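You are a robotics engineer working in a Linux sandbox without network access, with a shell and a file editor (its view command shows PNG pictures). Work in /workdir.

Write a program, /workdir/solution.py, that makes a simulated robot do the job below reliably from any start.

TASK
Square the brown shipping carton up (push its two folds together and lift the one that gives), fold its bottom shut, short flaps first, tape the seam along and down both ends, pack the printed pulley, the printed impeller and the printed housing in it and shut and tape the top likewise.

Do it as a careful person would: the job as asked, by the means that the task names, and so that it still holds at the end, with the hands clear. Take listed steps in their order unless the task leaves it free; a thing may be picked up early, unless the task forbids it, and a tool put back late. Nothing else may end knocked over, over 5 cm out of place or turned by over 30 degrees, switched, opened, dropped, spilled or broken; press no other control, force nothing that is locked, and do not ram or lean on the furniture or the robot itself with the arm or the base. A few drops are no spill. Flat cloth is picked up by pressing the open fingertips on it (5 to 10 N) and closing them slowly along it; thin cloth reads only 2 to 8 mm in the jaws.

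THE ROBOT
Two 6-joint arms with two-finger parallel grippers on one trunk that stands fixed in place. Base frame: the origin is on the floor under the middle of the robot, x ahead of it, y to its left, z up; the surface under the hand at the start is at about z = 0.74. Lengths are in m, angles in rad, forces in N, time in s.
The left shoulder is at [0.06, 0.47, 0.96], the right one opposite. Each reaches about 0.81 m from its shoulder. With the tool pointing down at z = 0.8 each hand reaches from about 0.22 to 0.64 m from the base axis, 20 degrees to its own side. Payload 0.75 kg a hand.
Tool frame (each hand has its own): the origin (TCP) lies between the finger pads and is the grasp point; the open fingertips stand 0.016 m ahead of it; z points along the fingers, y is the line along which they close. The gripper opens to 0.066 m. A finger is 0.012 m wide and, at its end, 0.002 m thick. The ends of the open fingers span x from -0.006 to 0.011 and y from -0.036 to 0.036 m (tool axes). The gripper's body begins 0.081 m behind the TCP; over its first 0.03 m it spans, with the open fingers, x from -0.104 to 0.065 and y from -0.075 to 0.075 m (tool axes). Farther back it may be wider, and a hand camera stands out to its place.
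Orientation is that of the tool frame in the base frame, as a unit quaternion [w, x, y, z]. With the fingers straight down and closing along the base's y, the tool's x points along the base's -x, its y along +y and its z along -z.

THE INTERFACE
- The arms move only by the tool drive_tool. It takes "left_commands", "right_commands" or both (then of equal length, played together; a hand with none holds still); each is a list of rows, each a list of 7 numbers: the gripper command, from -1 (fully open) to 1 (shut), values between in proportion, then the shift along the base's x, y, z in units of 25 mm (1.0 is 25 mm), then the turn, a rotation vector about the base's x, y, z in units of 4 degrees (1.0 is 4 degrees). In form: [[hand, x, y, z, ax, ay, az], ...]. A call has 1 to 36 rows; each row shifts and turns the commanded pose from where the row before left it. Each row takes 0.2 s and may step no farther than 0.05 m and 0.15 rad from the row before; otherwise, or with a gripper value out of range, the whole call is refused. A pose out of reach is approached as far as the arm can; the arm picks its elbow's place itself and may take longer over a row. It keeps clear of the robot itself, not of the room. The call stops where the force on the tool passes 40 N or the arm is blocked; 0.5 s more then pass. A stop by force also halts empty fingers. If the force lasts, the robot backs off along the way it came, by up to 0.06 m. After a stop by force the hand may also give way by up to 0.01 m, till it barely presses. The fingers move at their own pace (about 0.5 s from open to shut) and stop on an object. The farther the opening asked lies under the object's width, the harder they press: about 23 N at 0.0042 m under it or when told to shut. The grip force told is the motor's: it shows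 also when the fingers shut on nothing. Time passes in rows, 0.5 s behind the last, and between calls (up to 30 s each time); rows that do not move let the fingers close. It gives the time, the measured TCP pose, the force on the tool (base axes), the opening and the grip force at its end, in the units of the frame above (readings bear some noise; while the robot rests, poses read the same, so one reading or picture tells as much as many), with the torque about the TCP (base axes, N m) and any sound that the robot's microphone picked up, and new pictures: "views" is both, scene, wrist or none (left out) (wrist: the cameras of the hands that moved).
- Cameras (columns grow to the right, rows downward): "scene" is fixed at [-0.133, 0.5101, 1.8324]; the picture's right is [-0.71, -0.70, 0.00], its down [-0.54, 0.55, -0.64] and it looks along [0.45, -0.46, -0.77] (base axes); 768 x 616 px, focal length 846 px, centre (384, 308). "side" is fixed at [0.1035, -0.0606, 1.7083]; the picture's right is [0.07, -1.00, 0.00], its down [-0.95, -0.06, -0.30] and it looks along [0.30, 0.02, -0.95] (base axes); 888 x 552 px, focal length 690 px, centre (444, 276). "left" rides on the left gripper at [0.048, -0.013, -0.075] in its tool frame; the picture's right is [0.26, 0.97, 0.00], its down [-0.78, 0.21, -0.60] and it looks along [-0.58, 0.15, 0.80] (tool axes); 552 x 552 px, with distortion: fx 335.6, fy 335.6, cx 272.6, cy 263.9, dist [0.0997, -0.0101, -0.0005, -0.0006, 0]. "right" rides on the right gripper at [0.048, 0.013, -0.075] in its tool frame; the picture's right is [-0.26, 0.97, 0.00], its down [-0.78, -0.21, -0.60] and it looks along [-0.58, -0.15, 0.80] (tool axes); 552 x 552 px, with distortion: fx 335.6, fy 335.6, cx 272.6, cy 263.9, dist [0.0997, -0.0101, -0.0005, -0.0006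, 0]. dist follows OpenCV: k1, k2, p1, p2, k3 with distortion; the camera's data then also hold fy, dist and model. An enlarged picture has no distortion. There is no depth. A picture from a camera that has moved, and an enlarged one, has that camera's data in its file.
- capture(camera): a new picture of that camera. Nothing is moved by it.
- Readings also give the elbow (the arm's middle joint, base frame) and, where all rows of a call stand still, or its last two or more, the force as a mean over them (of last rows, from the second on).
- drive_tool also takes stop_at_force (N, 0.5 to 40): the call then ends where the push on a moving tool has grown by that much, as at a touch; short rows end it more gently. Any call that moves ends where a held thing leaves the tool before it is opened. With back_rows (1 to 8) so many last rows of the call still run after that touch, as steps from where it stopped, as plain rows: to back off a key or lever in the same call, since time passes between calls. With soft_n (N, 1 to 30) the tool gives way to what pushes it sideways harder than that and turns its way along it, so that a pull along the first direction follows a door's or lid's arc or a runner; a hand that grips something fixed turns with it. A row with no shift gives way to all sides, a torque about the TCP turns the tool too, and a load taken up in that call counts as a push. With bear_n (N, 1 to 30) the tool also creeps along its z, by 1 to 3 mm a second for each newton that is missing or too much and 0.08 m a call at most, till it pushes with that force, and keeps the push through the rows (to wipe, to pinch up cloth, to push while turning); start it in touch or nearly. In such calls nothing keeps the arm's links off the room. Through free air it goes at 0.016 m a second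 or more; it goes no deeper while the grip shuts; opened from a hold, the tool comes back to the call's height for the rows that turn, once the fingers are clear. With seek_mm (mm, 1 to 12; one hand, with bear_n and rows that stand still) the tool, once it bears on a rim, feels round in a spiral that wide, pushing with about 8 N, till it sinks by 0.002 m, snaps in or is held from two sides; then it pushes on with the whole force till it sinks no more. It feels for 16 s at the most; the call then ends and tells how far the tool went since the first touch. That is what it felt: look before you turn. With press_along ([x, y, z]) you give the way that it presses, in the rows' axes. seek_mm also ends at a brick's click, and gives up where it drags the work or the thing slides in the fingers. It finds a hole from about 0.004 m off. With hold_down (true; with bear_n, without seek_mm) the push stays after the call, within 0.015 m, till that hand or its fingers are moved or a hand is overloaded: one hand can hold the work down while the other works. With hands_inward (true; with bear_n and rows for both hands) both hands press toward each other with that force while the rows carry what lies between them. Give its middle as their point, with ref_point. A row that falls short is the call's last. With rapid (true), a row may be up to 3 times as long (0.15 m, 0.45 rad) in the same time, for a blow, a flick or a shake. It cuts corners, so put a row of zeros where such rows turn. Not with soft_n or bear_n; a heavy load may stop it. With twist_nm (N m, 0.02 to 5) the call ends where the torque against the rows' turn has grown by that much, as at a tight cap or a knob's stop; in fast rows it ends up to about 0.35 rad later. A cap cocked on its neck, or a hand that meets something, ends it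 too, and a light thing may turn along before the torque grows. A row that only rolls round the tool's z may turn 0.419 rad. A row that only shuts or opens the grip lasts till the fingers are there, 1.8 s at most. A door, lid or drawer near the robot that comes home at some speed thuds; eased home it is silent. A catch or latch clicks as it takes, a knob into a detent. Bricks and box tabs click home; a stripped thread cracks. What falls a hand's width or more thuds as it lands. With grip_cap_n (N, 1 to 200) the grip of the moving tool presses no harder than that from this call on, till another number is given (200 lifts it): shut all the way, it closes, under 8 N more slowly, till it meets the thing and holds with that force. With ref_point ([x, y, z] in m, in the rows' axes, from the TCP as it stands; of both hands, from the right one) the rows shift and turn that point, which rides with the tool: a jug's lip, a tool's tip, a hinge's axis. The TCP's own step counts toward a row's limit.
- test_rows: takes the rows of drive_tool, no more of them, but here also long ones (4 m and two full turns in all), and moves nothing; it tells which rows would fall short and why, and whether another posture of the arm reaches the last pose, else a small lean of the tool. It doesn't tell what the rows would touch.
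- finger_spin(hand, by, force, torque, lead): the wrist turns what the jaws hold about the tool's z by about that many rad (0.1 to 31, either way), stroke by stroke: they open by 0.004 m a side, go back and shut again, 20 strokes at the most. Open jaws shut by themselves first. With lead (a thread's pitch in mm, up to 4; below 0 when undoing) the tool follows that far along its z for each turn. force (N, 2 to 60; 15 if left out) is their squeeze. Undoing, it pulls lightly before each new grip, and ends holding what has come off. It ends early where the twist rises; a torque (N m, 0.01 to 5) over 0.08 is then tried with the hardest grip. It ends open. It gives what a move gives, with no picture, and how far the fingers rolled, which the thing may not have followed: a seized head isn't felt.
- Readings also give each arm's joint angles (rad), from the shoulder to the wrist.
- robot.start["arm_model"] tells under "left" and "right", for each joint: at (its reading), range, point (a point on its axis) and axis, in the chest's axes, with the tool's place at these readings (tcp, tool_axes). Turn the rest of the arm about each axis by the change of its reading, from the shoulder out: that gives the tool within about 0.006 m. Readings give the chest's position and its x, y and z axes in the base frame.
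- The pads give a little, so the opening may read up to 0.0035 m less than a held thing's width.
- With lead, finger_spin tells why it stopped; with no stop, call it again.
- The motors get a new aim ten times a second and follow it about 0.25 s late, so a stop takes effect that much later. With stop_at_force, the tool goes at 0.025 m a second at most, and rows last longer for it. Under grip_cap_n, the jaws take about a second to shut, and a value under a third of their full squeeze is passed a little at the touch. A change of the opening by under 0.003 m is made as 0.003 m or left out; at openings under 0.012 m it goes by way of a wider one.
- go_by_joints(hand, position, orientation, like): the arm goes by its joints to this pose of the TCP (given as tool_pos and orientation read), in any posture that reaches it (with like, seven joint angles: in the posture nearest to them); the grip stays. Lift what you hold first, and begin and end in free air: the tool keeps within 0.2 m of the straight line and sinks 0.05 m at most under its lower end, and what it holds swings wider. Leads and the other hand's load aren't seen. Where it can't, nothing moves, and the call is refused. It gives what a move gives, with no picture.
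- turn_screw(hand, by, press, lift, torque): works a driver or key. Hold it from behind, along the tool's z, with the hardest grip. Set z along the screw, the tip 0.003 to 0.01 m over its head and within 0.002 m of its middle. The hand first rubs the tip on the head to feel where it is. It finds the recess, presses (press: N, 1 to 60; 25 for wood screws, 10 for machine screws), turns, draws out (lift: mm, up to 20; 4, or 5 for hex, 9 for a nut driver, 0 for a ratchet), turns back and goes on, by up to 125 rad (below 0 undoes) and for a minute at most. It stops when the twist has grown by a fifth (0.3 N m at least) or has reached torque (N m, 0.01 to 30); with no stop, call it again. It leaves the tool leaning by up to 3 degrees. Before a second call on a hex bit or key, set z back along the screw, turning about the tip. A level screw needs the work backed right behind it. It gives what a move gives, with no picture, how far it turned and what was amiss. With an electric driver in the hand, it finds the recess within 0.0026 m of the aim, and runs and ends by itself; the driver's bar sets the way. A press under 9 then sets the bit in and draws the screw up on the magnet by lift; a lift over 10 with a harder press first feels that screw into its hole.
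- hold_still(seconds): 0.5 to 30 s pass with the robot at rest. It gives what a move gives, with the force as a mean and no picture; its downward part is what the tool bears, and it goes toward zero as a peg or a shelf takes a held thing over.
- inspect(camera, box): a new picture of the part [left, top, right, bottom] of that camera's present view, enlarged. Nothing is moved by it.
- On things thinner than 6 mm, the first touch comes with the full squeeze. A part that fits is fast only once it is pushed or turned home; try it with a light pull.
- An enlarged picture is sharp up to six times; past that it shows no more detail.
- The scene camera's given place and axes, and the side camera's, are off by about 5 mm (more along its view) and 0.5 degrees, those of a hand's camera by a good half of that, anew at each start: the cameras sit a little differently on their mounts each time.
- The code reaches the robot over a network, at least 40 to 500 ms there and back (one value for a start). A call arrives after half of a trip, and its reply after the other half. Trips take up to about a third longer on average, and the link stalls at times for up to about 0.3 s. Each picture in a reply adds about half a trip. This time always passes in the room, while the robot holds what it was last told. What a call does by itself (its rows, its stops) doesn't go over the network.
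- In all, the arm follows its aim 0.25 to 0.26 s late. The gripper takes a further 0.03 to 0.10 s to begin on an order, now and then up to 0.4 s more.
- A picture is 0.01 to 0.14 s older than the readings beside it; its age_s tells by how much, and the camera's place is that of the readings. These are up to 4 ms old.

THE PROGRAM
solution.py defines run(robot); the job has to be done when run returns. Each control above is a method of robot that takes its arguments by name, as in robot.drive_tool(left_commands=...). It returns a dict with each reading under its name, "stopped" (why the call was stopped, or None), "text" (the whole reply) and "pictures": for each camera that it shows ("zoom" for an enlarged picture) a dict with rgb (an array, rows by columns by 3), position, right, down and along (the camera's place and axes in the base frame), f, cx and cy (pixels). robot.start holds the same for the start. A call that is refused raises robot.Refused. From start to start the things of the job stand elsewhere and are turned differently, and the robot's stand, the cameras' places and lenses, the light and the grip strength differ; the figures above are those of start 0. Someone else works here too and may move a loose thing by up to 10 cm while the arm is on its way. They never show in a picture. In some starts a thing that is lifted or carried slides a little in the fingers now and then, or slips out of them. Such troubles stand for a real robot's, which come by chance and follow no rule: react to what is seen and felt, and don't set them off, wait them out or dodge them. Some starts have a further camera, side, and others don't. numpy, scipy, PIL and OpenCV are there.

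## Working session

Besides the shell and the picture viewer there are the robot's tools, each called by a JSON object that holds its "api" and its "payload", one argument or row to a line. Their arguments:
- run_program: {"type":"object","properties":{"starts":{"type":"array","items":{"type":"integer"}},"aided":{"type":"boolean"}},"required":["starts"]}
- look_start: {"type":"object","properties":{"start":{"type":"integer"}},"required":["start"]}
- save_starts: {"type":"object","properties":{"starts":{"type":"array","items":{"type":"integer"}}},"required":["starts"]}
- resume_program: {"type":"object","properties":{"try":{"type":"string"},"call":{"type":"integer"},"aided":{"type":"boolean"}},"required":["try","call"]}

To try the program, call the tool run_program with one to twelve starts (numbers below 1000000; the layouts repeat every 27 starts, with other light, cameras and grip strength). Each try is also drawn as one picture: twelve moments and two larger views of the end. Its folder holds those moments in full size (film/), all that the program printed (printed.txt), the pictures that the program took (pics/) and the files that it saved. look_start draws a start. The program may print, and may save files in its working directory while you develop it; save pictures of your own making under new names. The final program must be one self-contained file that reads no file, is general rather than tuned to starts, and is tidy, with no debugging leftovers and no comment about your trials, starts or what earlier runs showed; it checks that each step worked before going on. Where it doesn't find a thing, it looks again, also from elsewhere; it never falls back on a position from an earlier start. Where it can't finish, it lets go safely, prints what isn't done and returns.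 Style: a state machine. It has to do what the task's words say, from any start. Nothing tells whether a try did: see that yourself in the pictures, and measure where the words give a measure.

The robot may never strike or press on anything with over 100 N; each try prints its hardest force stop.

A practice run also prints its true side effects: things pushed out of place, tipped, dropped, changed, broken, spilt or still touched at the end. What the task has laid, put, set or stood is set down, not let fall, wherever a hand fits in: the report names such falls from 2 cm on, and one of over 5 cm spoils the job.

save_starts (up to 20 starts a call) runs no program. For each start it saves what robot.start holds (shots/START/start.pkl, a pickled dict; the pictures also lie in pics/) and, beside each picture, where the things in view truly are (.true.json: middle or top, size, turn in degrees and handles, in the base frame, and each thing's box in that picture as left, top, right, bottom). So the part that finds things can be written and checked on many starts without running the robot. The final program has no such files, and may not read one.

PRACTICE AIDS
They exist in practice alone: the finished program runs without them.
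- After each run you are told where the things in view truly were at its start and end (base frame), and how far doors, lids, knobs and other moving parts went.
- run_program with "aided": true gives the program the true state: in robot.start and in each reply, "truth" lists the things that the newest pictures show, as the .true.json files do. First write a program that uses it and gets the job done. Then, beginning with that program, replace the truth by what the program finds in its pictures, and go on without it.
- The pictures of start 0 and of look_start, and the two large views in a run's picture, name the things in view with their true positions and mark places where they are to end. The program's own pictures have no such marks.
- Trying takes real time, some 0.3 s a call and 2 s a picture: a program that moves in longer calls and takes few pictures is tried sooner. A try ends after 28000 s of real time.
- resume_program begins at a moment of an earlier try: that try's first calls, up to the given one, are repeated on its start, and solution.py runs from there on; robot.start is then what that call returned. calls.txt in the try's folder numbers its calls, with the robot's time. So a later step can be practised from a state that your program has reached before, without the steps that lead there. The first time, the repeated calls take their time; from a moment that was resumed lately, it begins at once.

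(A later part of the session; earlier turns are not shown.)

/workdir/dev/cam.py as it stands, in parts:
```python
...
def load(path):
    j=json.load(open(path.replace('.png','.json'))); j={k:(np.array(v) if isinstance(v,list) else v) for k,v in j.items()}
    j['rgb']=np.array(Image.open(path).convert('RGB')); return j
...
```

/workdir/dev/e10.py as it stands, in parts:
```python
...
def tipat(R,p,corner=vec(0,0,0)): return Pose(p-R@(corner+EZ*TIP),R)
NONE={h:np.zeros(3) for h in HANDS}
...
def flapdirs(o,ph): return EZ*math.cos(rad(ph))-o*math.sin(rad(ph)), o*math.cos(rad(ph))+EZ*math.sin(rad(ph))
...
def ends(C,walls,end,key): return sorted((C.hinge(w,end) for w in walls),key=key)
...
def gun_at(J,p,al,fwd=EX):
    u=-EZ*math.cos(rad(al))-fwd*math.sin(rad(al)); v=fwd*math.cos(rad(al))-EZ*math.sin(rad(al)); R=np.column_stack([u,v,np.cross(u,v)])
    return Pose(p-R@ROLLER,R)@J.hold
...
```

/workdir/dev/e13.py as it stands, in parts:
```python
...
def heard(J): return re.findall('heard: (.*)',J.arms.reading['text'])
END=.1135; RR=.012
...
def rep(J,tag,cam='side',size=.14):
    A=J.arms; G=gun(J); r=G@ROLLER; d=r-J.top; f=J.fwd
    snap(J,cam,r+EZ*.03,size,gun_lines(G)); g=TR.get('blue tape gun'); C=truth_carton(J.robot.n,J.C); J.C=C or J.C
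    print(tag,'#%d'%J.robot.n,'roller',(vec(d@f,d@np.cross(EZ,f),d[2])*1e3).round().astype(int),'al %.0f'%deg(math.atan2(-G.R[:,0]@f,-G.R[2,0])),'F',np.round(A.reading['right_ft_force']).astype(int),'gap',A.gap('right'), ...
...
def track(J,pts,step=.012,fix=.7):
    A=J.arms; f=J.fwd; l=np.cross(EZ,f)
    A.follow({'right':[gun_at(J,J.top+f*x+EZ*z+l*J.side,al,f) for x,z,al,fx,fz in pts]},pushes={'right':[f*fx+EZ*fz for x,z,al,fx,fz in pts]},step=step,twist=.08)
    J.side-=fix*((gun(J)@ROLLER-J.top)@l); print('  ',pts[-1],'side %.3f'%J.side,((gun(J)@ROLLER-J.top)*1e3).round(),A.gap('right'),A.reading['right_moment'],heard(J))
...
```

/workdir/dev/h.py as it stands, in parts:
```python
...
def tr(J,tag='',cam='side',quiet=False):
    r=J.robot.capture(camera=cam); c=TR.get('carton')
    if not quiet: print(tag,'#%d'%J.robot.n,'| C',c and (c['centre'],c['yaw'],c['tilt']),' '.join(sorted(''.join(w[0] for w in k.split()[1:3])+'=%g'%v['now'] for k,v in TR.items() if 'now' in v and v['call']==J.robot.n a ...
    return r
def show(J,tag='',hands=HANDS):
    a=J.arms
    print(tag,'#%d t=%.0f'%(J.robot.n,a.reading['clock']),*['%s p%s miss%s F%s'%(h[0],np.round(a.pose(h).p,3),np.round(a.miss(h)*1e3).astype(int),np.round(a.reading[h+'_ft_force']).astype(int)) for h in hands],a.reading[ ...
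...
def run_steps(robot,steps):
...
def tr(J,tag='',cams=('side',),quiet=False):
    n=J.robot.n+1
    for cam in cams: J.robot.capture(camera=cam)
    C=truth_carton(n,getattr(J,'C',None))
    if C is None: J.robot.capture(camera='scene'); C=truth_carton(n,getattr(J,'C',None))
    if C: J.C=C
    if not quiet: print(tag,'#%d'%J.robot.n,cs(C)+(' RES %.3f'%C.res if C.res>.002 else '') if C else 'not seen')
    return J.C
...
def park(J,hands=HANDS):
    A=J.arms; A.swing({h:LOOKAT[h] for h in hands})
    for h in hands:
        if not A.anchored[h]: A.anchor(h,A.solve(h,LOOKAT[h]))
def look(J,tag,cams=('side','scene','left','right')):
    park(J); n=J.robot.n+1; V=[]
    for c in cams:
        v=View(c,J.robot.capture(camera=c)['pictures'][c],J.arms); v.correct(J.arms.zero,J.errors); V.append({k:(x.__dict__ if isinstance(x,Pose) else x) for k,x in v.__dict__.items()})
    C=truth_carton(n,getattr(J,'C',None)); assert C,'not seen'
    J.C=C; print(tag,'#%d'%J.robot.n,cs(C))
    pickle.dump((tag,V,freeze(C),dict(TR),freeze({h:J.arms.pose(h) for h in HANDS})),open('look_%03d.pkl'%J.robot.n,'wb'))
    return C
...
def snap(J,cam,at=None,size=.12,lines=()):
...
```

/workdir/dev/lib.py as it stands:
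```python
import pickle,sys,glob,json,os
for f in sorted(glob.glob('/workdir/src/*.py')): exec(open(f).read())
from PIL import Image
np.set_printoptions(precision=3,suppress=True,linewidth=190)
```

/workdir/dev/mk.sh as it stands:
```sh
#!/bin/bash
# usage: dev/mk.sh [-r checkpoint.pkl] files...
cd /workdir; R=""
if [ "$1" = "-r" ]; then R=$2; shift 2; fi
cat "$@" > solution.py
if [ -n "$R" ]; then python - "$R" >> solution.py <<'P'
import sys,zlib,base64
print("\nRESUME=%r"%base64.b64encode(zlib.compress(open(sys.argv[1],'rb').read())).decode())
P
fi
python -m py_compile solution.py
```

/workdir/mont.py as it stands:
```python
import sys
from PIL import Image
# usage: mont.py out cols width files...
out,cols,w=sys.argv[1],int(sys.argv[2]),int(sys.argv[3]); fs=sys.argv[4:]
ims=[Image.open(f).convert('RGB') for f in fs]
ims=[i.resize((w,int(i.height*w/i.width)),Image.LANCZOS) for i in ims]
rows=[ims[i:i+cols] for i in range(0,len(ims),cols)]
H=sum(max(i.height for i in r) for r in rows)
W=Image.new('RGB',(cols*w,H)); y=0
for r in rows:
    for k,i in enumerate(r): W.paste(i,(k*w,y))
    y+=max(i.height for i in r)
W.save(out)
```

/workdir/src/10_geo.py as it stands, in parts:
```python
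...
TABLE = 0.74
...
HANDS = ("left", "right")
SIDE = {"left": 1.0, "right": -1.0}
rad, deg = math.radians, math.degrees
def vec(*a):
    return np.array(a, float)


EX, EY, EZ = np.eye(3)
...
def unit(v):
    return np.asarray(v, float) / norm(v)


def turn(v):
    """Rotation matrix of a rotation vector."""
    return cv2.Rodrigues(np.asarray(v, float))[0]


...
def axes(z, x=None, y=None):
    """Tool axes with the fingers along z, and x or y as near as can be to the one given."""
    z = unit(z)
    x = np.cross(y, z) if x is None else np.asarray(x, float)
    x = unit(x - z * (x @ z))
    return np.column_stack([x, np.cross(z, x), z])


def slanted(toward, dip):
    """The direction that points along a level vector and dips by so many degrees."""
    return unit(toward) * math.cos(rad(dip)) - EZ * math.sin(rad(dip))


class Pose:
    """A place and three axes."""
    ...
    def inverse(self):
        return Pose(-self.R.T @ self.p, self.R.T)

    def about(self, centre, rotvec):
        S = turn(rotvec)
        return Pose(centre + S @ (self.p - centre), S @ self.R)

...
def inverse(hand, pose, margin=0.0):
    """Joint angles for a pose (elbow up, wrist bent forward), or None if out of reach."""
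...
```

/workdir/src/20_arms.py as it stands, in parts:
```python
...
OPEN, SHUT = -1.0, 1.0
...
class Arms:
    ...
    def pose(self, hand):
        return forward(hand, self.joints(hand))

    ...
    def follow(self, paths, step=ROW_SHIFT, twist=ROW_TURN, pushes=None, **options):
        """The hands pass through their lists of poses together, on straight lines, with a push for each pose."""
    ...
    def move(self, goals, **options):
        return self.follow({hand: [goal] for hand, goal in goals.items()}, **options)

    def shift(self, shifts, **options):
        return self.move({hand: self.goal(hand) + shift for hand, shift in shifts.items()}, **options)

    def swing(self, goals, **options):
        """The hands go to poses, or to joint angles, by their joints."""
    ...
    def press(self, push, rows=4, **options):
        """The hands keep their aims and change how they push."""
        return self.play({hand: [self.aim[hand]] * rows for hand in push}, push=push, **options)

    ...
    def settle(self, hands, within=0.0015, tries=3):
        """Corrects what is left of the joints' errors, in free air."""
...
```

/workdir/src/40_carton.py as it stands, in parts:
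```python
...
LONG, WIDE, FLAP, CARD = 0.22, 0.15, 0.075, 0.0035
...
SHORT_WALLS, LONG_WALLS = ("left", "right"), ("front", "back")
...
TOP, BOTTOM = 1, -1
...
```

{"api": "resume_program", "payload": {
  "try": "038_start15",
  "call": 173,
  "aided": true
}}

```text
start 15: the program ran to its end; ended at 326 s after 40 calls; force stops 0; side effects: none; picture: runs/042_start15/film.png
truly, at the start (base frame, m): brown shipping carton middle [0.37, -0.095, 0.742], turned -90.0 degrees; printed pulley middle [0.282, 0.121, 0.755], turned -2.0 degrees; brown shipping carton inside top [0.325, -0.095, 0.818], turned -90.0 degrees; printed impeller middle [0.585, 0.117, 0.754], turned 124.0 degrees; printed housing middle [0.429, 0.256, 0.757], turned -140.0 degrees; brown shipping carton left wall middle [0.37, -0.06, 0.748], turned to 2.0 degrees (shut 90.0, open 0.0); brown shipping carton left bottom flap middle [0.285, -0.06, 0.748], turned to 0.0 degrees (shut 90.0, open 0.0); brown shipping carton front bottom flap middle [0.281, -0.095, 0.742], turned to 0.0 degrees (shut 90.0, open 0.0); brown shipping carton back wall middle [0.37, -0.245, 0.751], turned to 178.0 degrees (shut 90.0, open 0.0); brown shipping carton back bottom flap middle [0.281, -0.245, 0.751], turned to 0.0 degrees (shut 90.0, open 0.0); brown shipping carton left top flap middle [0.455, -0.06, 0.748], turned to 0.0 degrees (shut 90.0, open 0.0); brown shipping carton front top flap middle [0.459, -0.095, 0.742], turned to 0.0 degrees (shut 90.0, open 0.0); brown shipping carton right wall middle [0.37, -0.28, 0.744], turned to 2.0 degrees (shut 90.0, open 0.0); brown shipping carton back top flap middle [0.459, -0.245, 0.751], turned to 0.0 degrees (shut 90.0, open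 0.0); brown shipping carton right bottom flap middle [0.285, -0.28, 0.744], turned to -0.0 degrees (shut 90.0, open 0.0); brown shipping carton right top flap middle [0.455, -0.28, 0.744], turned to -0.0 degrees (shut 90.0, open 0.0)
truly, at the end (base frame, m): brown shipping carton middle [0.378, 0.047, 0.866], turned -178.0 degrees; printed pulley middle [0.308, 0.424, 0.755], turned 60.0 degrees; brown shipping carton inside top [0.381, -0.03, 0.911], turned -178.0 degrees; printed impeller middle [0.585, 0.117, 0.754], turned 124.0 degrees; printed housing middle [0.324, 0.523, 0.757], turned 180.0 degrees; brown shipping carton back wall middle [0.378, -0.107, 0.866], turned to 92.5 degrees (shut 90.0, open 0.0); brown shipping carton back bottom flap middle [0.376, -0.068, 0.917], turned to 90.2 degrees (shut 90.0, open 0.0); brown shipping carton right bottom flap middle [0.304, -0.034, 0.912], turned to 91.5 degrees (shut 90.0, open 0.0); brown shipping carton left bottom flap middle [0.451, -0.025, 0.911], turned to 92.8 degrees (shut 90.0, open 0.0); brown shipping carton right wall middle [0.266, -0.034, 0.866], turned to 87.5 degrees (shut 90.0, open 0.0); brown shipping carton back top flap middle [0.378, -0.106, 0.778], turned to 0.8 degrees (shut 90.0, open 0.0); brown shipping carton front bottom flap middle [0.379, 0.009, 0.917], turned to 90.4 degrees (shut 90.0, open 0.0); red scrap tray middle [0.49, 0.38, 0.754], turned -90.0 degrees; brown shipping carton left wall middle [0.49, -0.025, 0.866], turned to 87.5 degrees (shut 90.0, open 0.0); thumb nut middle [0.424, 0.587, 0.834], turned -90.0 degrees; brown shipping carton front top flap middle [0.378, 0.047, 0.778], turned to 0.7 degrees (shut 90.0, open 0.0)
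truly, parts that move: brown shipping carton left wall turns from 90 (shut) to 0 (open) degrees: 2 at the start, 2 to 87.5 on the way, 87.5 at the end; brown shipping carton left bottom flap turns from 90 (shut) to 0 (open) degrees: 0 at the start, 0 to 93.4 on the way, 92.8 at the end; brown shipping carton front bottom flap turns from 90 (shut) to 0 (open) degrees: 0 at the start, 0 to 90.4 on the way, 90.4 at the end; brown shipping carton back wall turns from 90 (shut) to 0 (open) degrees: 178 at the start, 92.5 to 178 on the way, 92.5 at the end; brown shipping carton back bottom flap turns from 90 (shut) to 0 (open) degrees: 0 at the start, 0 to 90.3 on the way, 90.2 at the end; brown shipping carton left top flap turns from 90 (shut) to 0 (open) degrees: 0 at the start, 0 to 0 on the way, 0 at the end; brown shipping carton front top flap turns from 90 (shut) to 0 (open) degrees: 0 at the start, 0 to 1.6 on the way, 0.7 at the end; brown shipping carton right wall turns from 90 (shut) to 0 (open) degrees: 2 at the start, 2 to 87.5 on the way, 87.5 at the end
   (-0.1455, -0.014, -58, 0, 0) side 0.002 [-142.   -1.  -12.] 0.0219 [-0.09, 0.48, 0.08] []
   (-0.1255, -0.014, -58, 2.5, -0.5) side 0.002 [-127.   -2.  -10.] 0.0219 [0.01, 0.83, -0.05] []
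   (-0.1255, -0.02, -58, 5.5, -1) side 0.002 [-121.   -3.  -16.] 0.0221 [-0.01, 1.03, 0.0] ['rip']
   (-0.1255, -0.05, -58, 5, 0) side 0.002 [-120.   -2.  -42.] 0.0221 [0.09, 0.76, -0.24] ['rip']
down #181 roller [-120    3  -42] al -60 F [-6  0  0] gap 0.0221 (0.0, 90) (array([ 0.378, -0.029,  0.866]), [90, 90])  ['rip']
-53 []
-48 []
-43 ['snap']
away #188 roller [-150    4  -46] al -44 F [ 1 -9 -5] gap 0.0224 (0.0, 90) (array([ 0.378, -0.029,  0.866]), [90, 90])  []
over #197 roller [ 179 -492 -131] al -42 F [ 1  0 -1] gap 0.0219 (6.0, 48) (array([ 0.378, -0.029,  0.866]), [90, 90])  []
down #198 t=308 r p[ 0.436 -0.501  0.907] miss[0 0 0] F[0 0 0] stopped in row 3 (right hand): the held thing left the tool; the commanded pose is now the measured one
taped #213 C[ 0.378 -0.03   0.866] x[1.   0.04 0.  ] z[ 0. -0. -1.] sq=88 bot(f,l,b,r)=[90, 93, 90, 92] top=[1, 0, 1, 0]
```

```bash
cd /workdir; d=$(ls -d runs/* | tail -1); ls $d | grep -v film; python mont.py /tmp/m.png 3 520 $d/ov_*.png $(ls $d/pics/*_side.png | tail -1); python - <<'E'
import pickle
for l in pickle.load(open('/workdir/runs/042_start15/log.pkl','rb')):
    r=l['r']
    if l['n']>193: print(l['n'],r['clock'],r['right_tool_pos'],r['right_finger_gap'],r['right_finger_force'],r['stopped'],r['text'][r['text'].find('heard'):] if 'heard' in r['text'] else '')
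E
```

```text
calls.txt
ck_181_tape3.pkl
ck_184_cut.pkl
ck_188_away.pkl
ck_203_back.pkl
ck_213_peek.pkl
log.pkl
look_213.pkl
ov_181.png
ov_188.png
ov_197.png
ov_202.png
ov_203.png
ov_206.png
pics
printed.txt
solution.py
194 296.8 [0.4019, -0.4186, 1.0415] 0.0221 31.7 None 
195 304.2 [0.4435, -0.496, 1.0138] 0.0219 31.8 None 
196 305.9 [0.4434, -0.4963, 0.932] 0.0219 32.4 None 
198 307.9 [0.4382, -0.4971, 0.9086] 0.0 23.9 stopped in row 3 (right hand): the held thing left the tool; the commanded pose is now the measured one 
199 309.0 [0.4404, -0.497, 0.9103] 0.05 0.2 None 
200 310.3 [0.4441, -0.4969, 1.0163] 0.05 0.1 None 
201 315.6 [0.3849, -0.3971, 0.9891] 0.05 0.0 None 
204 318.8 [0.2017, -0.138, 1.0421] 0.0659 0.0 None 
205 319.9 [0.2011, -0.1382, 0.9595] 0.0659 0.0 None 
207 321.3 [0.1994, -0.1376, 1.042] 0.0659 0.1 None 
208 323.4 [0.3446, -0.295, 1.0382] 0.0659 0.0 None 
```

View /tmp/m.png

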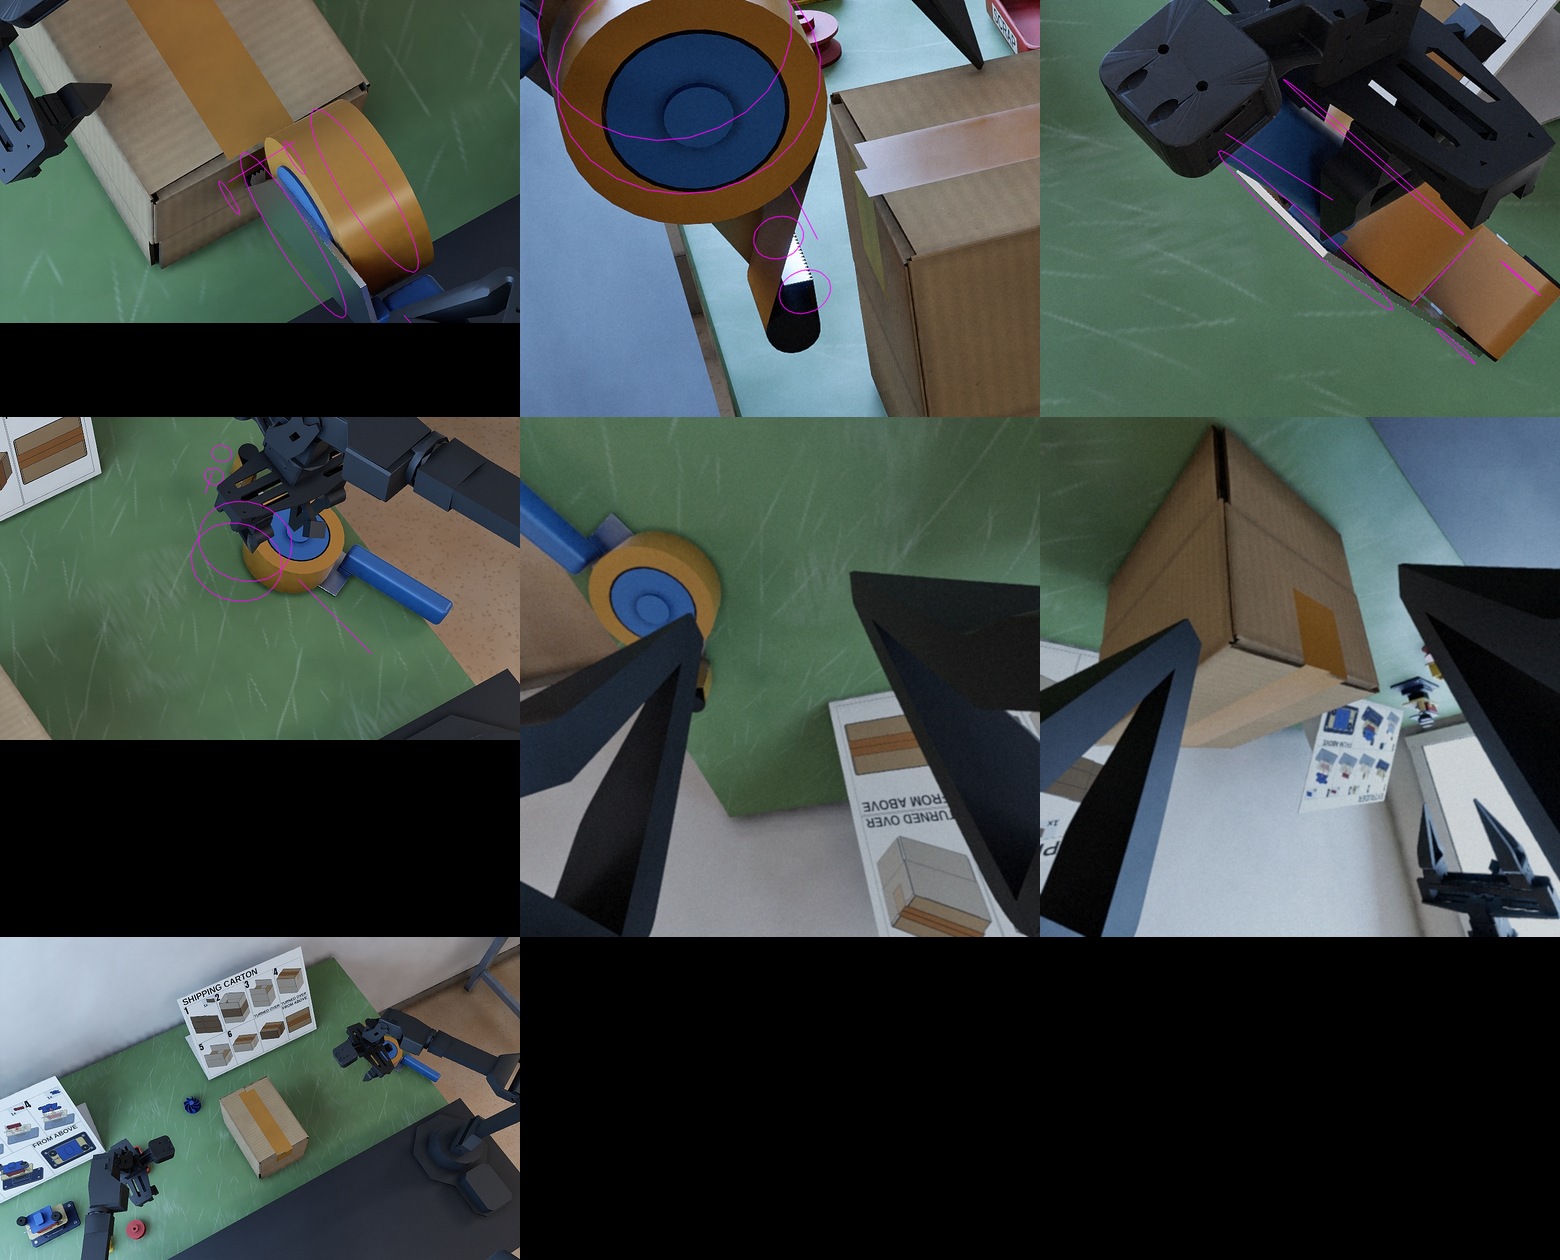

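```bash
cd /workdir; d=runs/042_start15; ls $d/film; sed -n '196,200p' $d/calls.txt | cut -c1-400; python - <<'E'
import pickle
for run in ('039','040','042'):
  for l in pickle.load(open('/workdir/runs/%s_start15/log.pkl'%run,'rb')):
    r=l['r']
    if 194<l['n']<204 and r['right_tool_pos'][2]<.95 and r['right_tool_pos'][1]<-.4: print(run,l['n'],r['clock'],r['right_tool_pos'],r['right_orientation'],r['right_finger_gap'],r['right_ft_force'],r['right_moment'],repr(r['text'][-60:]))
E
```

```text
00_268s.png
01_282s.png
02_282s.png
03_286s.png
04_286s.png
05_304s.png
06_304s.png
07_321s.png
08_321s.png
09_325s.png
10_325s.png
11_326s.png
196 305.9 s drive_tool
197 306.1 s inspect
198 307.9 s drive_tool
199 309.0 s drive_tool
200 310.3 s drive_tool
039 197 305.1 [0.4437, -0.4979, 0.9333] [-0.001, 0.999, 0.046, 0.006] 0.0216 [0.0, 0.3, 0.1] [-0.11, 0.32, -0.02] ', 0.0, -0.0001], [0.0, 1.0, 0.0001], [0.0001, -0.0001, 1.0]]'
039 200 309.6 [0.3778, -0.5084, 0.7645] [0.0, 0.999, 0.045, 0.007] 0.0219 [0.4, 0.6, 3.2] [0.05, -0.05, -0.08] 'st axes: [[1.0, 0.0, 0.0], [0.0, 1.0, 0.0], [0.0, 0.0, 1.0]]'
039 201 310.7 [0.3763, -0.5085, 0.7627] [-0.001, 0.999, 0.045, 0.004] 0.0497 [0.2, 1.1, 3.0] [0.07, 0.11, -0.03] 'st axes: [[1.0, 0.0, 0.0], [0.0, 1.0, 0.0], [0.0, 0.0, 1.0]]'
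039 202 312.0 [0.3812, -0.5087, 0.8662] [-0.001, 0.999, 0.046, 0.011] 0.0497 [-0.3, 1.4, -4.6] [-0.02, 0.0, -0.06] 'st axes: [[1.0, 0.0, 0.0], [0.0, 1.0, 0.0], [0.0, 0.0, 1.0]]'
040 201 308.1 [0.4433, -0.497, 0.9325] [-0.002, 0.999, 0.045, 0.007] 0.0219 [0.3, 0.9, -0.3] [-0.1, 0.36, 0.03] ', 0.0, -0.0001], [0.0, 1.0, 0.0001], [0.0001, -0.0001, 1.0]]'
040 203 312.4 [0.3766, -0.5085, 0.7647] [0.001, 0.999, 0.044, 0.009] 0.0219 [0.7, 0.7, 3.1] [0.03, -0.09, -0.1] 'st axes: [[1.0, 0.0, 0.0], [0.0, 1.0, 0.0], [0.0, 0.0, 1.0]]'
042 196 305.9 [0.4434, -0.4963, 0.932] [-0.005, 0.999, 0.044, 0.007] 0.0219 [0.8, -0.1, -0.7] [-0.14, 0.31, -0.01] ', 0.0, -0.0001], [0.0, 1.0, 0.0001], [0.0001, -0.0001, 1.0]]'
042 198 307.9 [0.4382, -0.4971, 0.9086] [-0.003, 0.999, 0.043, 0.01] 0.0 [-0.3, -0.1, -0.2] [0.09, -0.06, 0.04] 'ng left the tool; the commanded pose is now the measured one'
042 199 309.0 [0.4404, -0.497, 0.9103] [-0.003, 0.999, 0.043, 0.015] 0.05 [-2.4, 0.6, -4.1] [-0.01, 0.11, 0.0] 'st axes: [[1.0, 0.0, 0.0], [0.0, 1.0, 0.0], [0.0, 0.0, 1.0]]'
```

View /workdir/runs/042_start15/film.png

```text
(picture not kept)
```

```bash
cd /workdir; python - <<'E'
from PIL import Image
a=Image.open('runs/041_start15/ov_203.png').crop((420,150,700,480)).resize((700,825),Image.LANCZOS)
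b=Image.open('runs/042_start15/ov_188.png').crop((420,150,700,480)).resize((700,825),Image.LANCZOS)
m=Image.new('RGB',(1400,825)); m.paste(a,(0,0)); m.paste(b,(700,0)); m.save('/tmp/m.png')
E
```

```text
(no output)
```

View /tmp/m.png

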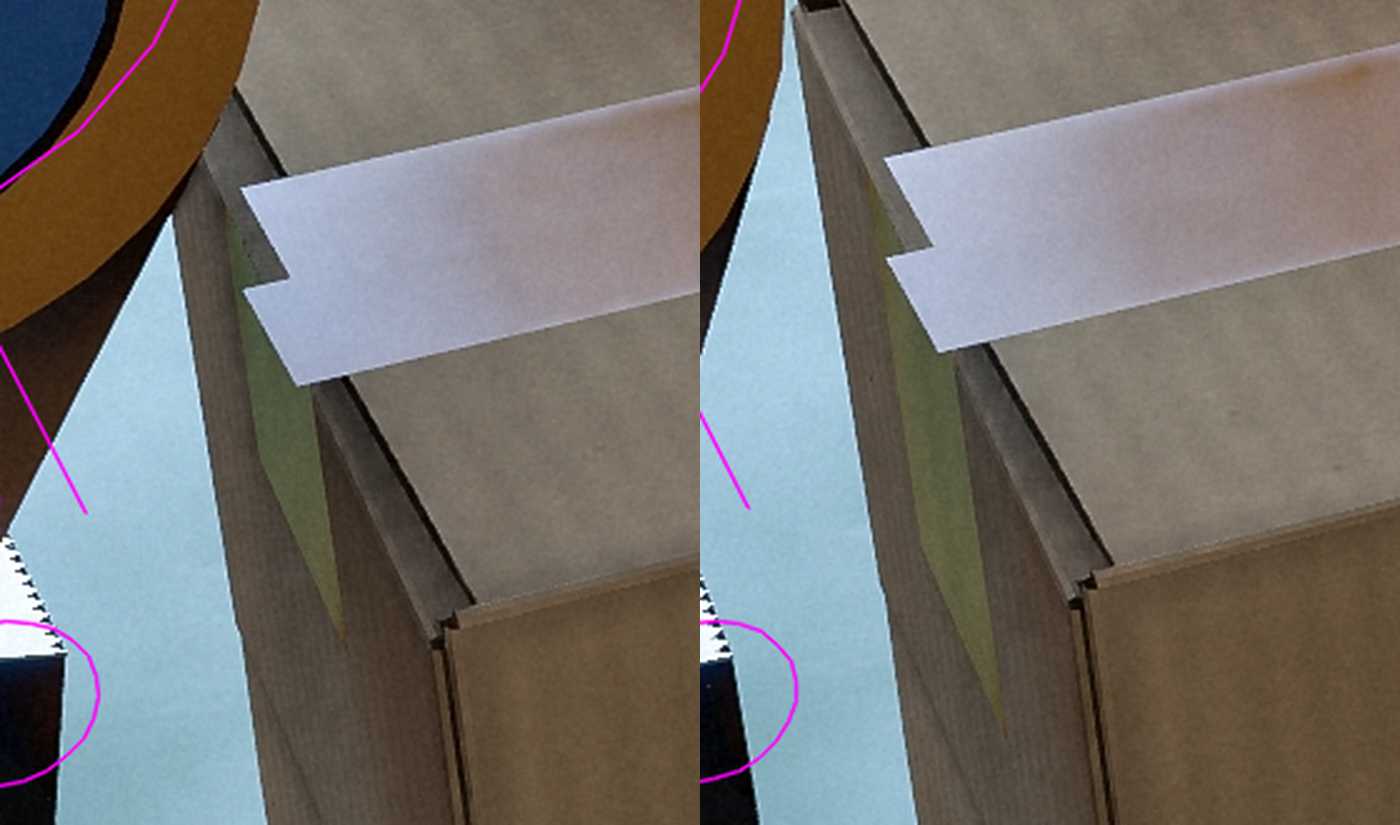

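```bash
cd /workdir; cat > dev/e14.py <<'E'
def flip(J):
    A=J.arms; C=J.C; a=unit(C.pose.R[:,1]*vec(1,1,0)*np.sign(C.pose.R[1,1])); m=C.pose.p-EZ*.015
    def at(F,d,dip=0):
        return {h:tipat(axes(slanted(-SIDE[h]*F.R[:,1],dip),x=F.R[:,2]),F.p+SIDE[h]*F.R[:,1]*(.0785+d)) for h in HANDS}
    F=Pose(m,np.column_stack([np.cross(a,EZ),a,EZ])); A.grip.update(left=OPEN,right=OPEN)
    A.swing(at(F+EZ*.1,.04,10)); A.move(at(F,.02,10)); A.move(at(F,0,10),step=.008); A.press({h:-SIDE[h]*a*9 for h in HANDS}); show(J,'clamped'); tr(J)
    G=Pose(vec(.385,0,TABLE+.185),np.eye(3)); Gs=[Pose(G.p,turn(-EY*t)) for t in np.radians([45,90,135,180])]
    A.move(at(F+EZ*.05,0,10),step=.02); A.move(at(G,0,10),step=.02,push={h:-SIDE[h]*EY*9 for h in HANDS}); A.follow({h:[at(g,0,10)[h] for g in Gs] for h in HANDS},twist=.1); show(J,'rolled'); tr(J)
    H=Pose(vec(.385,.07,TABLE+.053+.015),Gs[-1].R); A.move(at(H+EZ*.03,0,10),step=.02); A.move(at(H,0,10),step=.008); show(J,'down'); A.press(NONE); A.move(at(H,.03,10),step=.015); A.move(at(H+EZ*.16,.06,20)); look(J,'stands')
def spread(J):
    A=J.arms; C=J.C; A.grip.update(left=OPEN,right=OPEN); H=dict(zip(HANDS,ends(C,LONG_WALLS,TOP,lambda h:-h[0][1])))
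    def at(h,ph,gap=0):
        p,o,u=H[h]; o=unit(o*vec(1,1,0)); d,n=flapdirs(o,ph); r=.058
        R=axes(slanted(-o,np.interp(-ph,[0,90],[86,65])),x=-np.cross(o,EZ)*SIDE[h]); s=np.sign(-R[:,1]@o)
        return tipat(R,p+d*r-n*(CARD/2+gap),vec(0,s*.033,0)),n*.33/r*np.interp(-ph,[0,50],[.5,1])
    def go(a,b,k=1,gap=0):
        ts=np.linspace(a,b,math.ceil(abs(b-a)/5)+1)
        A.follow({h:[at(h,t,gap)[0] for t in ts] for h in HANDS},pushes={h:[at(h,t)[1]*k for t in ts] for h in HANDS}); show(J,str(b)); tr(J)
        assert J.C.pose.R[2,2]>.95 and not A.reading['stopped']
    A.swing({h:at(h,0,.015)[0]+EZ*.06 for h in HANDS}); A.move({h:at(h,0,.015)[0] for h in HANDS}); A.settle(HANDS); A.move({h:at(h,0)[0] for h in HANDS},step=.006)
    for a,b in((0,-30),(-30,-60),(-60,-90)): go(a,b)
    go(-88,-40,0,.004); A.shift({h:EZ*.1 for h in HANDS}); look(J,'spread')
def peek2(J):
    A=J.arms; p,t=vec(.2,-.08,.90),vec(.27,.07,.78); P=Pose(p,axes(t-p,x=-EZ)); P=P.about(p,P.R[:,1]*rad(25)); A.swing({'right':P+EZ*.1}); A.move({'right':P}); snap(J,'right'); A.shift({'right':EZ*.1}); park(J)
def run(robot): run_steps(robot,[peek,flip,peek2,spread])
E
dev/mk.sh -r runs/042_start15/ck_213_peek.pkl src/*.py dev/h.py dev/e10.py dev/e13.py dev/e14.py
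cat > /tmp/t.py <<'E'
exec(open('/workdir/dev/lib.py').read())
for f in ('h','e10'): exec(open('/workdir/dev/%s.py'%f).read())
def at(F,d,dip=0):
        return {h:tipat(axes(slanted(-SIDE[h]*F.R[:,1],dip),x=F.R[:,2]),F.p+SIDE[h]*F.R[:,1]*(.0785+d)) for h in HANDS}
for sg in(1,-1):
  for t,z,y in((0,.851,-.03),(0,.925,0),(45,.925,0),(90,.925,0),(135,.925,0),(180,.925,0),(180,.808,.07)):
    P=at(Pose(vec(.385,y,z),turn(sg*EY*rad(t))),0,10); print(sg,t,[None if inverse(h,P[h]) is None else np.degrees(inverse(h,P[h])).round() for h in HANDS])
p,t=vec(.2,-.08,.90),vec(.27,.07,.78); P=Pose(p,axes(t-p,x=-EZ)); P=P.about(p,P.R[:,1]*rad(25)); print(inverse('right',P),P.R)
E
python /tmp/t.py
```

```text
1 0 [array([ 33.,  40., 110., 115.,  66.,  27.]), array([ 25.,  38., 117., 108.,  71.,  24.])]
1 0 [array([ 29.,  27., 116., 107.,  65.,  36.]), array([ 29.,  27., 116., 107.,  65.,  36.])]
1 45 [array([ 29.,  27., 116., 107.,  65.,  81.]), array([ 29.,  27., 116., 107.,  65.,  81.])]
1 90 [array([ 29.,  27., 116., 107.,  65., 126.]), array([ 29.,  27., 116., 107.,  65., 126.])]
1 135 [array([ 29.,  27., 116., 107.,  65., 171.]), array([ 29.,  27., 116., 107.,  65., 171.])]
1 180 [array([  29.,   27.,  116.,  107.,   65., -144.]), array([  29.,   27.,  116.,  107.,   65., -144.])]
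1 180 [array([  19.,   45.,  118.,  105.,   75., -163.]), array([  37.,   49.,  102.,  120.,   64., -155.])]
-1 0 [array([ 33.,  40., 110., 115.,  66.,  27.]), array([ 25.,  38., 117., 108.,  71.,  24.])]
-1 0 [array([ 29.,  27., 116., 107.,  65.,  36.]), array([ 29.,  27., 116., 107.,  65.,  36.])]
-1 45 [array([ 29.,  27., 116., 107.,  65.,  -9.]), array([ 29.,  27., 116., 107.,  65.,  -9.])]
-1 90 [array([ 29.,  27., 116., 107.,  65., -54.]), array([ 29.,  27., 116., 107.,  65., -54.])]
-1 135 [array([ 29.,  27., 116., 107.,  65., -99.]), array([ 29.,  27., 116., 107.,  65., -99.])]
-1 180 [array([  29.,   27.,  116.,  107.,   65., -144.]), array([  29.,   27.,  116.,  107.,   65., -144.])]
-1 180 [array([  19.,   45.,  118.,  105.,   75., -163.]), array([  37.,   49.,  102.,  120.,   64., -155.])]
[ 1.2542  0.0619  2.1562 -0.1421  0.4232  0.2348] [[-0.3696 -0.9062  0.2054]
 [-0.7921  0.4229  0.4402]
 [-0.4857  0.     -0.8741]]
```

```bash
cd /workdir; python - <<'E'
s=open('dev/e14.py').read()
s=s.replace("A.move(at(F+EZ*.05,0,10),step=.02); A.move(at(G,0,10)","A.move(at(F+EZ*.05,0,3),step=.02); A.move(at(G,0,0)").replace("[at(g,0,10)[h]","[at(g,0,0)[h]")
open('dev/e14.py','w').write(s)
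E
dev/mk.sh -r runs/042_start15/ck_213_peek.pkl src/*.py dev/h.py dev/e10.py dev/e13.py dev/e14.py
```

```text
(no output)
```

{"api": "resume_program", "payload": {
  "try": "042_start15",
  "call": 213,
  "aided": true
}}

```text
start 15: the program ran to its end; ended at 391 s after 44 calls; force stops 0; side effects: none; picture: runs/043_start15/film.png
truly, at the start (base frame, m): brown shipping carton middle [0.37, -0.095, 0.742], turned -90.0 degrees; printed pulley middle [0.282, 0.121, 0.755], turned -2.0 degrees; brown shipping carton inside top [0.325, -0.095, 0.818], turned -90.0 degrees; printed impeller middle [0.585, 0.117, 0.754], turned 124.0 degrees; printed housing middle [0.429, 0.256, 0.757], turned -140.0 degrees; brown shipping carton left wall middle [0.37, -0.06, 0.748], turned to 2.0 degrees (shut 90.0, open 0.0); brown shipping carton left bottom flap middle [0.285, -0.06, 0.748], turned to 0.0 degrees (shut 90.0, open 0.0); brown shipping carton front bottom flap middle [0.281, -0.095, 0.742], turned to 0.0 degrees (shut 90.0, open 0.0); brown shipping carton back wall middle [0.37, -0.245, 0.751], turned to 178.0 degrees (shut 90.0, open 0.0); brown shipping carton back bottom flap middle [0.281, -0.245, 0.751], turned to 0.0 degrees (shut 90.0, open 0.0); brown shipping carton left top flap middle [0.455, -0.06, 0.748], turned to 0.0 degrees (shut 90.0, open 0.0); brown shipping carton front top flap middle [0.459, -0.095, 0.742], turned to 0.0 degrees (shut 90.0, open 0.0); brown shipping carton right wall middle [0.37, -0.28, 0.744], turned to 2.0 degrees (shut 90.0, open 0.0); brown shipping carton back top flap middle [0.459, -0.245, 0.751], turned to 0.0 degrees (shut 90.0, open 0.0); brown shipping carton right bottom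 flap middle [0.285, -0.28, 0.744], turned to -0.0 degrees (shut 90.0, open 0.0); brown shipping carton right top flap middle [0.455, -0.28, 0.744], turned to -0.0 degrees (shut 90.0, open 0.0)
truly, at the end (base frame, m): brown shipping carton middle [0.379, 0.154, 0.792], turned 0.0 degrees; printed pulley middle [0.308, 0.424, 0.755], turned 60.0 degrees; brown shipping carton inside top [0.379, 0.077, 0.748], turned 0.0 degrees; printed impeller middle [0.585, 0.117, 0.754], turned 124.0 degrees; printed housing middle [0.324, 0.523, 0.757], turned 180.0 degrees; brown shipping carton front top flap middle [0.379, 0.182, 0.869], turned to -46.9 degrees (shut 90.0, open 0.0); brown shipping carton left top flap middle [0.27, 0.077, 0.877], turned to 0.0 degrees (shut 90.0, open 0.0); brown shipping carton right top flap middle [0.494, 0.077, 0.877], turned to 0.0 degrees (shut 90.0, open 0.0); brown shipping carton back top flap middle [0.385, -0.027, 0.869], turned to -46.3 degrees (shut 90.0, open 0.0); red scrap tray middle [0.49, 0.38, 0.754], turned -90.0 degrees; blue tape gun middle [0.423, -0.482, 0.769], turned 9.0 degrees; brown shipping carton left wall middle [0.27, 0.077, 0.792], turned to 87.5 degrees (shut 90.0, open 0.0); brown shipping carton front bottom flap middle [0.379, 0.116, 0.742], turned to 90.3 degrees (shut 90.0, open 0.0); thumb nut middle [0.424, 0.587, 0.834], turned -90.0 degrees; brown shipping carton left bottom flap middle [0.308, 0.079, 0.746], turned to 90.0 degrees (shut 90.0, open 0.0); brown shipping carton right wall middle [0.494, 0.077, 0.792], turned to 87.5 degrees (shut 90.0, open 0.0)
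truly, parts that move: brown shipping carton left wall turns from 90 (shut) to 0 (open) degrees: 2 at the start, 2 to 87.5 on the way, 87.5 at the end; brown shipping carton left bottom flap turns from 90 (shut) to 0 (open) degrees: 0 at the start, 0 to 93.4 on the way, 90 at the end; brown shipping carton front bottom flap turns from 90 (shut) to 0 (open) degrees: 0 at the start, 0 to 90.4 on the way, 90.3 at the end; brown shipping carton back wall turns from 90 (shut) to 0 (open) degrees: 178 at the start, 92.5 to 178 on the way, 92.5 at the end; brown shipping carton back bottom flap turns from 90 (shut) to 0 (open) degrees: 0 at the start, 0 to 90.3 on the way, 90 at the end; brown shipping carton left top flap turns from 90 (shut) to 0 (open) degrees: 0 at the start, 0 to 0 on the way, 0 at the end; brown shipping carton front top flap turns from 90 (shut) to 0 (open) degrees: 0 at the start, -92.7 to 1.6 on the way, -46.9 at the end; brown shipping carton right wall turns from 90 (shut) to 0 (open) degrees: 2 at the start, 2 to 87.5 on the way, 87.5 at the end
clamped #217 t=337 l p[0.377 0.066 0.851] miss[ 3  1 -3] F[-2 14  4] r p[ 0.385 -0.124  0.853] miss[ 3 -1 -1] F[ -5 -14   4] 
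 #218 C[ 0.378 -0.026  0.866] x[ 1.    0.05 -0.  ] z[-0.  0. -1.] sq=88 bot(f,l,b,r)=[90, 93, 90, 92] top=[1, 0, 1, 0]
rolled #221 t=348 l p[0.386 0.096 0.924] miss[ 1  1 -1] F[ 4  7 -4] r p[ 0.385 -0.091  0.925] miss[0 3 0] F[ 0 -9 -4] 
 #222 C[0.384 0.005 0.909] x[-1.   -0.01 -0.01] z[-0.01  0.04  1.  ] sq=88 bot(f,l,b,r)=[90, 90, 90, 90] top=[1, 0, 1, 0]
down #224 t=351 l p[0.386 0.165 0.812] miss[1 0 1] F[-6 13 11] r p[ 0.384 -0.024  0.808] miss[-1  0 -3] F[ -8 -17   7] 
stands #232 C[0.384 0.074 0.792] x[-1.   -0.01  0.  ] z[0. 0. 1.] sq=88 bot(f,l,b,r)=[90, 90, 90, 90] top=[1, 0, 1, 0]
-30 #244 t=377 l p[0.379 0.212 0.908] miss[ 0 -1  4] F[  6 -11   3] r p[ 0.388 -0.062  0.905] miss[0 4 0] F[ 7 16  2] 
 #245 C[0.382 0.077 0.793] x[-1.  0. -0.] z[-0. -0.  1.] sq=88 bot(f,l,b,r)=[90, 90, 90, 90] top=[-28, 0, -25, 0]
-60 #246 t=379 l p[0.38  0.239 0.881] miss[1 3 2] F[ 1 -4  8] r p[ 0.388 -0.087  0.881] miss[0 1 1] F[3 8 5] 
 #247 C[0.382 0.077 0.792] x[-1.  0. -0.] z[-0. -0.  1.] sq=88 bot(f,l,b,r)=[90, 90, 90, 90] top=[-60, 0, -56, 0]
-90 #248 t=382 l p[0.38  0.249 0.843] miss[ 1  3 -3] F[ 3 -2  8] r p[ 0.388 -0.098  0.841] miss[ 0 -1 -5] F[0 1 8] 
 #249 C[0.382 0.077 0.792] x[-1.  0.  0.] z[ 0. -0.  1.] sq=88 bot(f,l,b,r)=[90, 90, 90, 90] top=[-93, 0, -92, 0]
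-40 #250 t=385 l p[0.379 0.221 0.898] miss[ 0  2 -2] F[-7  6 -1] r p[ 0.389 -0.072  0.9  ] miss[ 1 -1  0] F[ -7 -10  -1] 
 #251 C[0.382 0.077 0.792] x[-1.  0. -0.] z[-0. -0.  1.] sq=88 bot(f,l,b,r)=[90, 90, 90, 90] top=[-47, 0, -46, 0]
spread #257 C[0.382 0.077 0.792] x[-1.  0.  0.] z[ 0. -0.  1.] sq=88 bot(f,l,b,r)=[90, 90, 90, 90] top=[-47, 0, -46, 0]
```

```bash
cd /workdir; d=$(ls -d runs/* | tail -1); ls $d | grep ck; python mont.py /tmp/m.png 2 700 $d/ov_*.png $(ls $d/pics/*_side.png | tail -1) $(ls $d/pics/*_scene.png | tail -1) $(ls $d/pics/*_left.png | tail -1)
```

```text
ck_232_flip.pkl
ck_237_peek2.pkl
ck_257_spread.pkl
```

View /tmp/m.png

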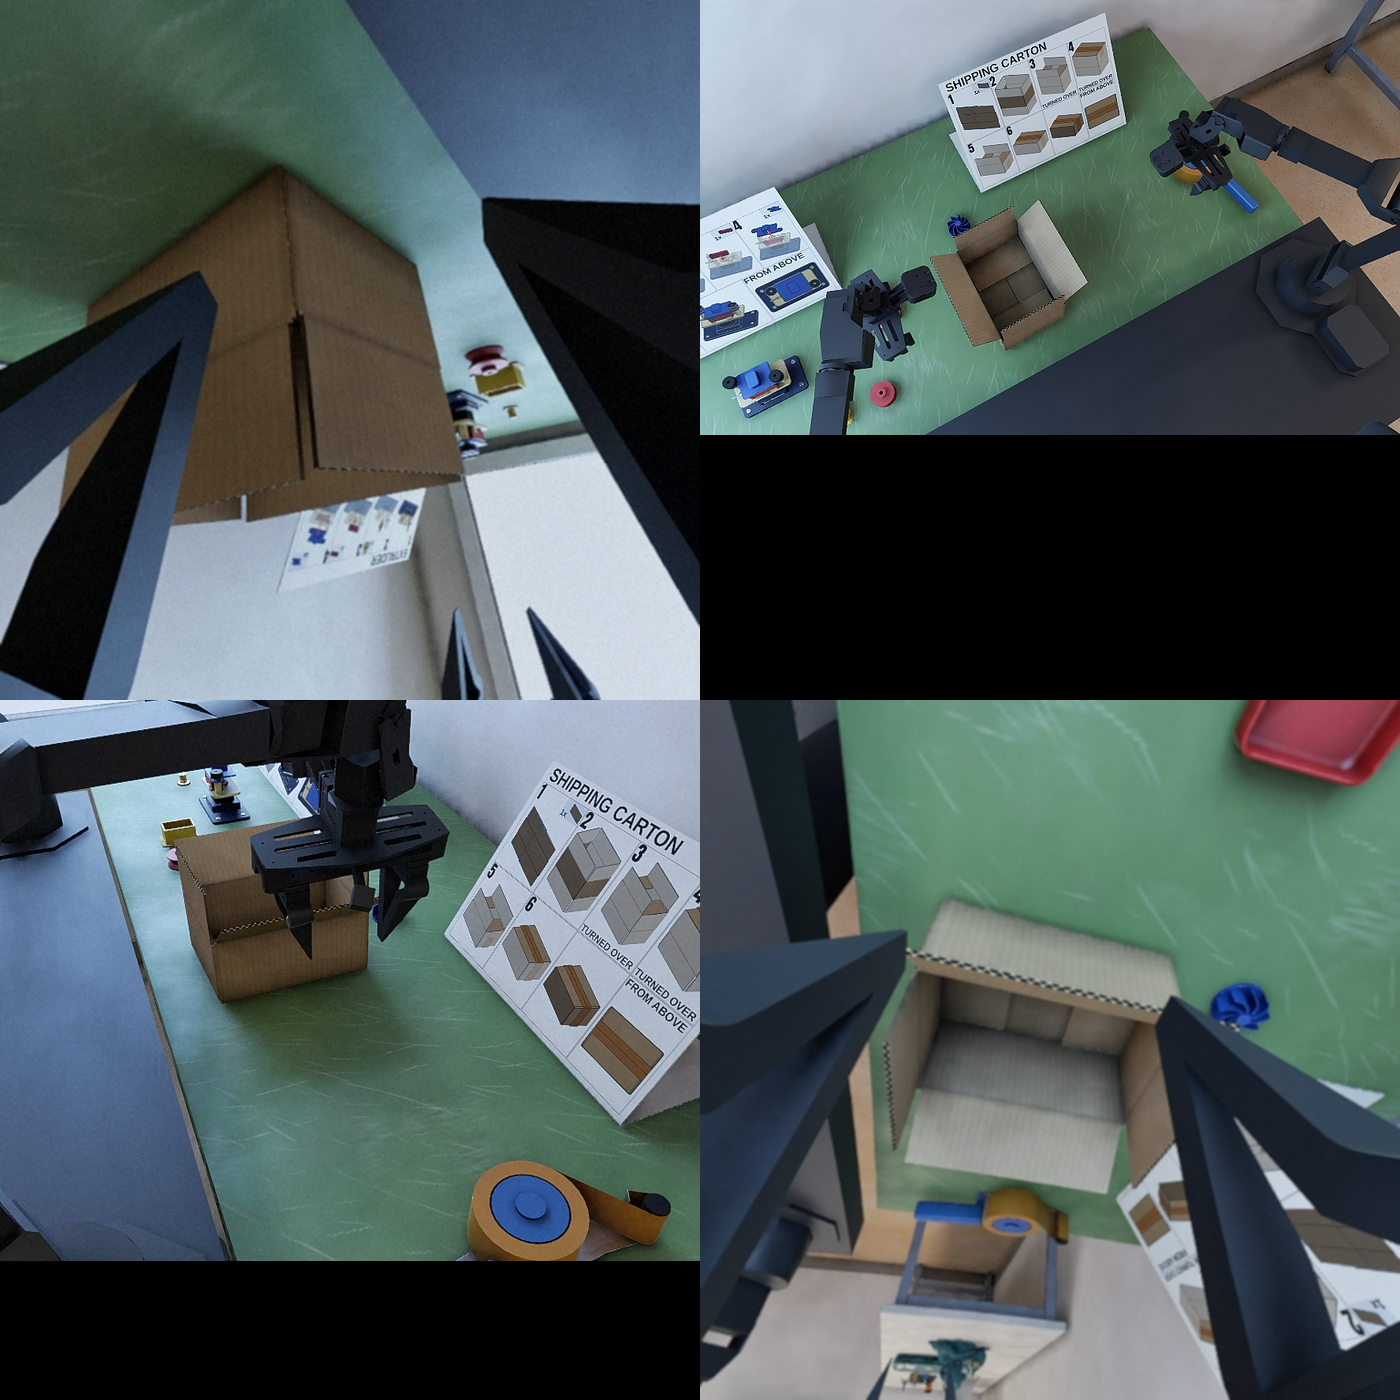

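```bash
cd /workdir
cat > dev/e15.py <<'E'
def far(J):
    A=J.arms; f=J.fwd; J.side=0; W=END+RR; al=-17
    A.move({'right':gun_at(J,J.top+f*.15+EZ*.01,al,f)}); track(J,[(.145,-.05,al,0,0)],fix=0); A.settle(['right'])
    track(J,[(W,-.05,al,0,0),(W,-.05,al,-3,0)],.006,0)
    for F in(3,4,5,6,7,8):
        track(J,[(W,-.05,al,-F,0),(W,-.04,al,-F,1)],.006,0)
        if heard(J): break
    rep(J,'wall','side',.1)
    for z in(-.03,-.02,-.01,0): track(J,[(W,z,al,-F,2)],.006,0)
    track(J,[(W,.0,al,-1,2),(W,.024,al,0,2),(END-.012,.024,-15,-2,0),(END-.016,RR,-13,-1,0),(END-.016,RR,-13,-1,-5)]); rep(J,'on top','scene')
    for x in(.085,.075,.065,.055): track(J,[(x,RR,-10,-1.5,-8)])
def run(robot): run_steps(robot,[ready,far])
E
dev/mk.sh -r runs/036_start15/ck_153_ready.pkl src/*.py dev/h.py dev/e10.py dev/e13.py dev/e15.py
```

```text
(no output)
```

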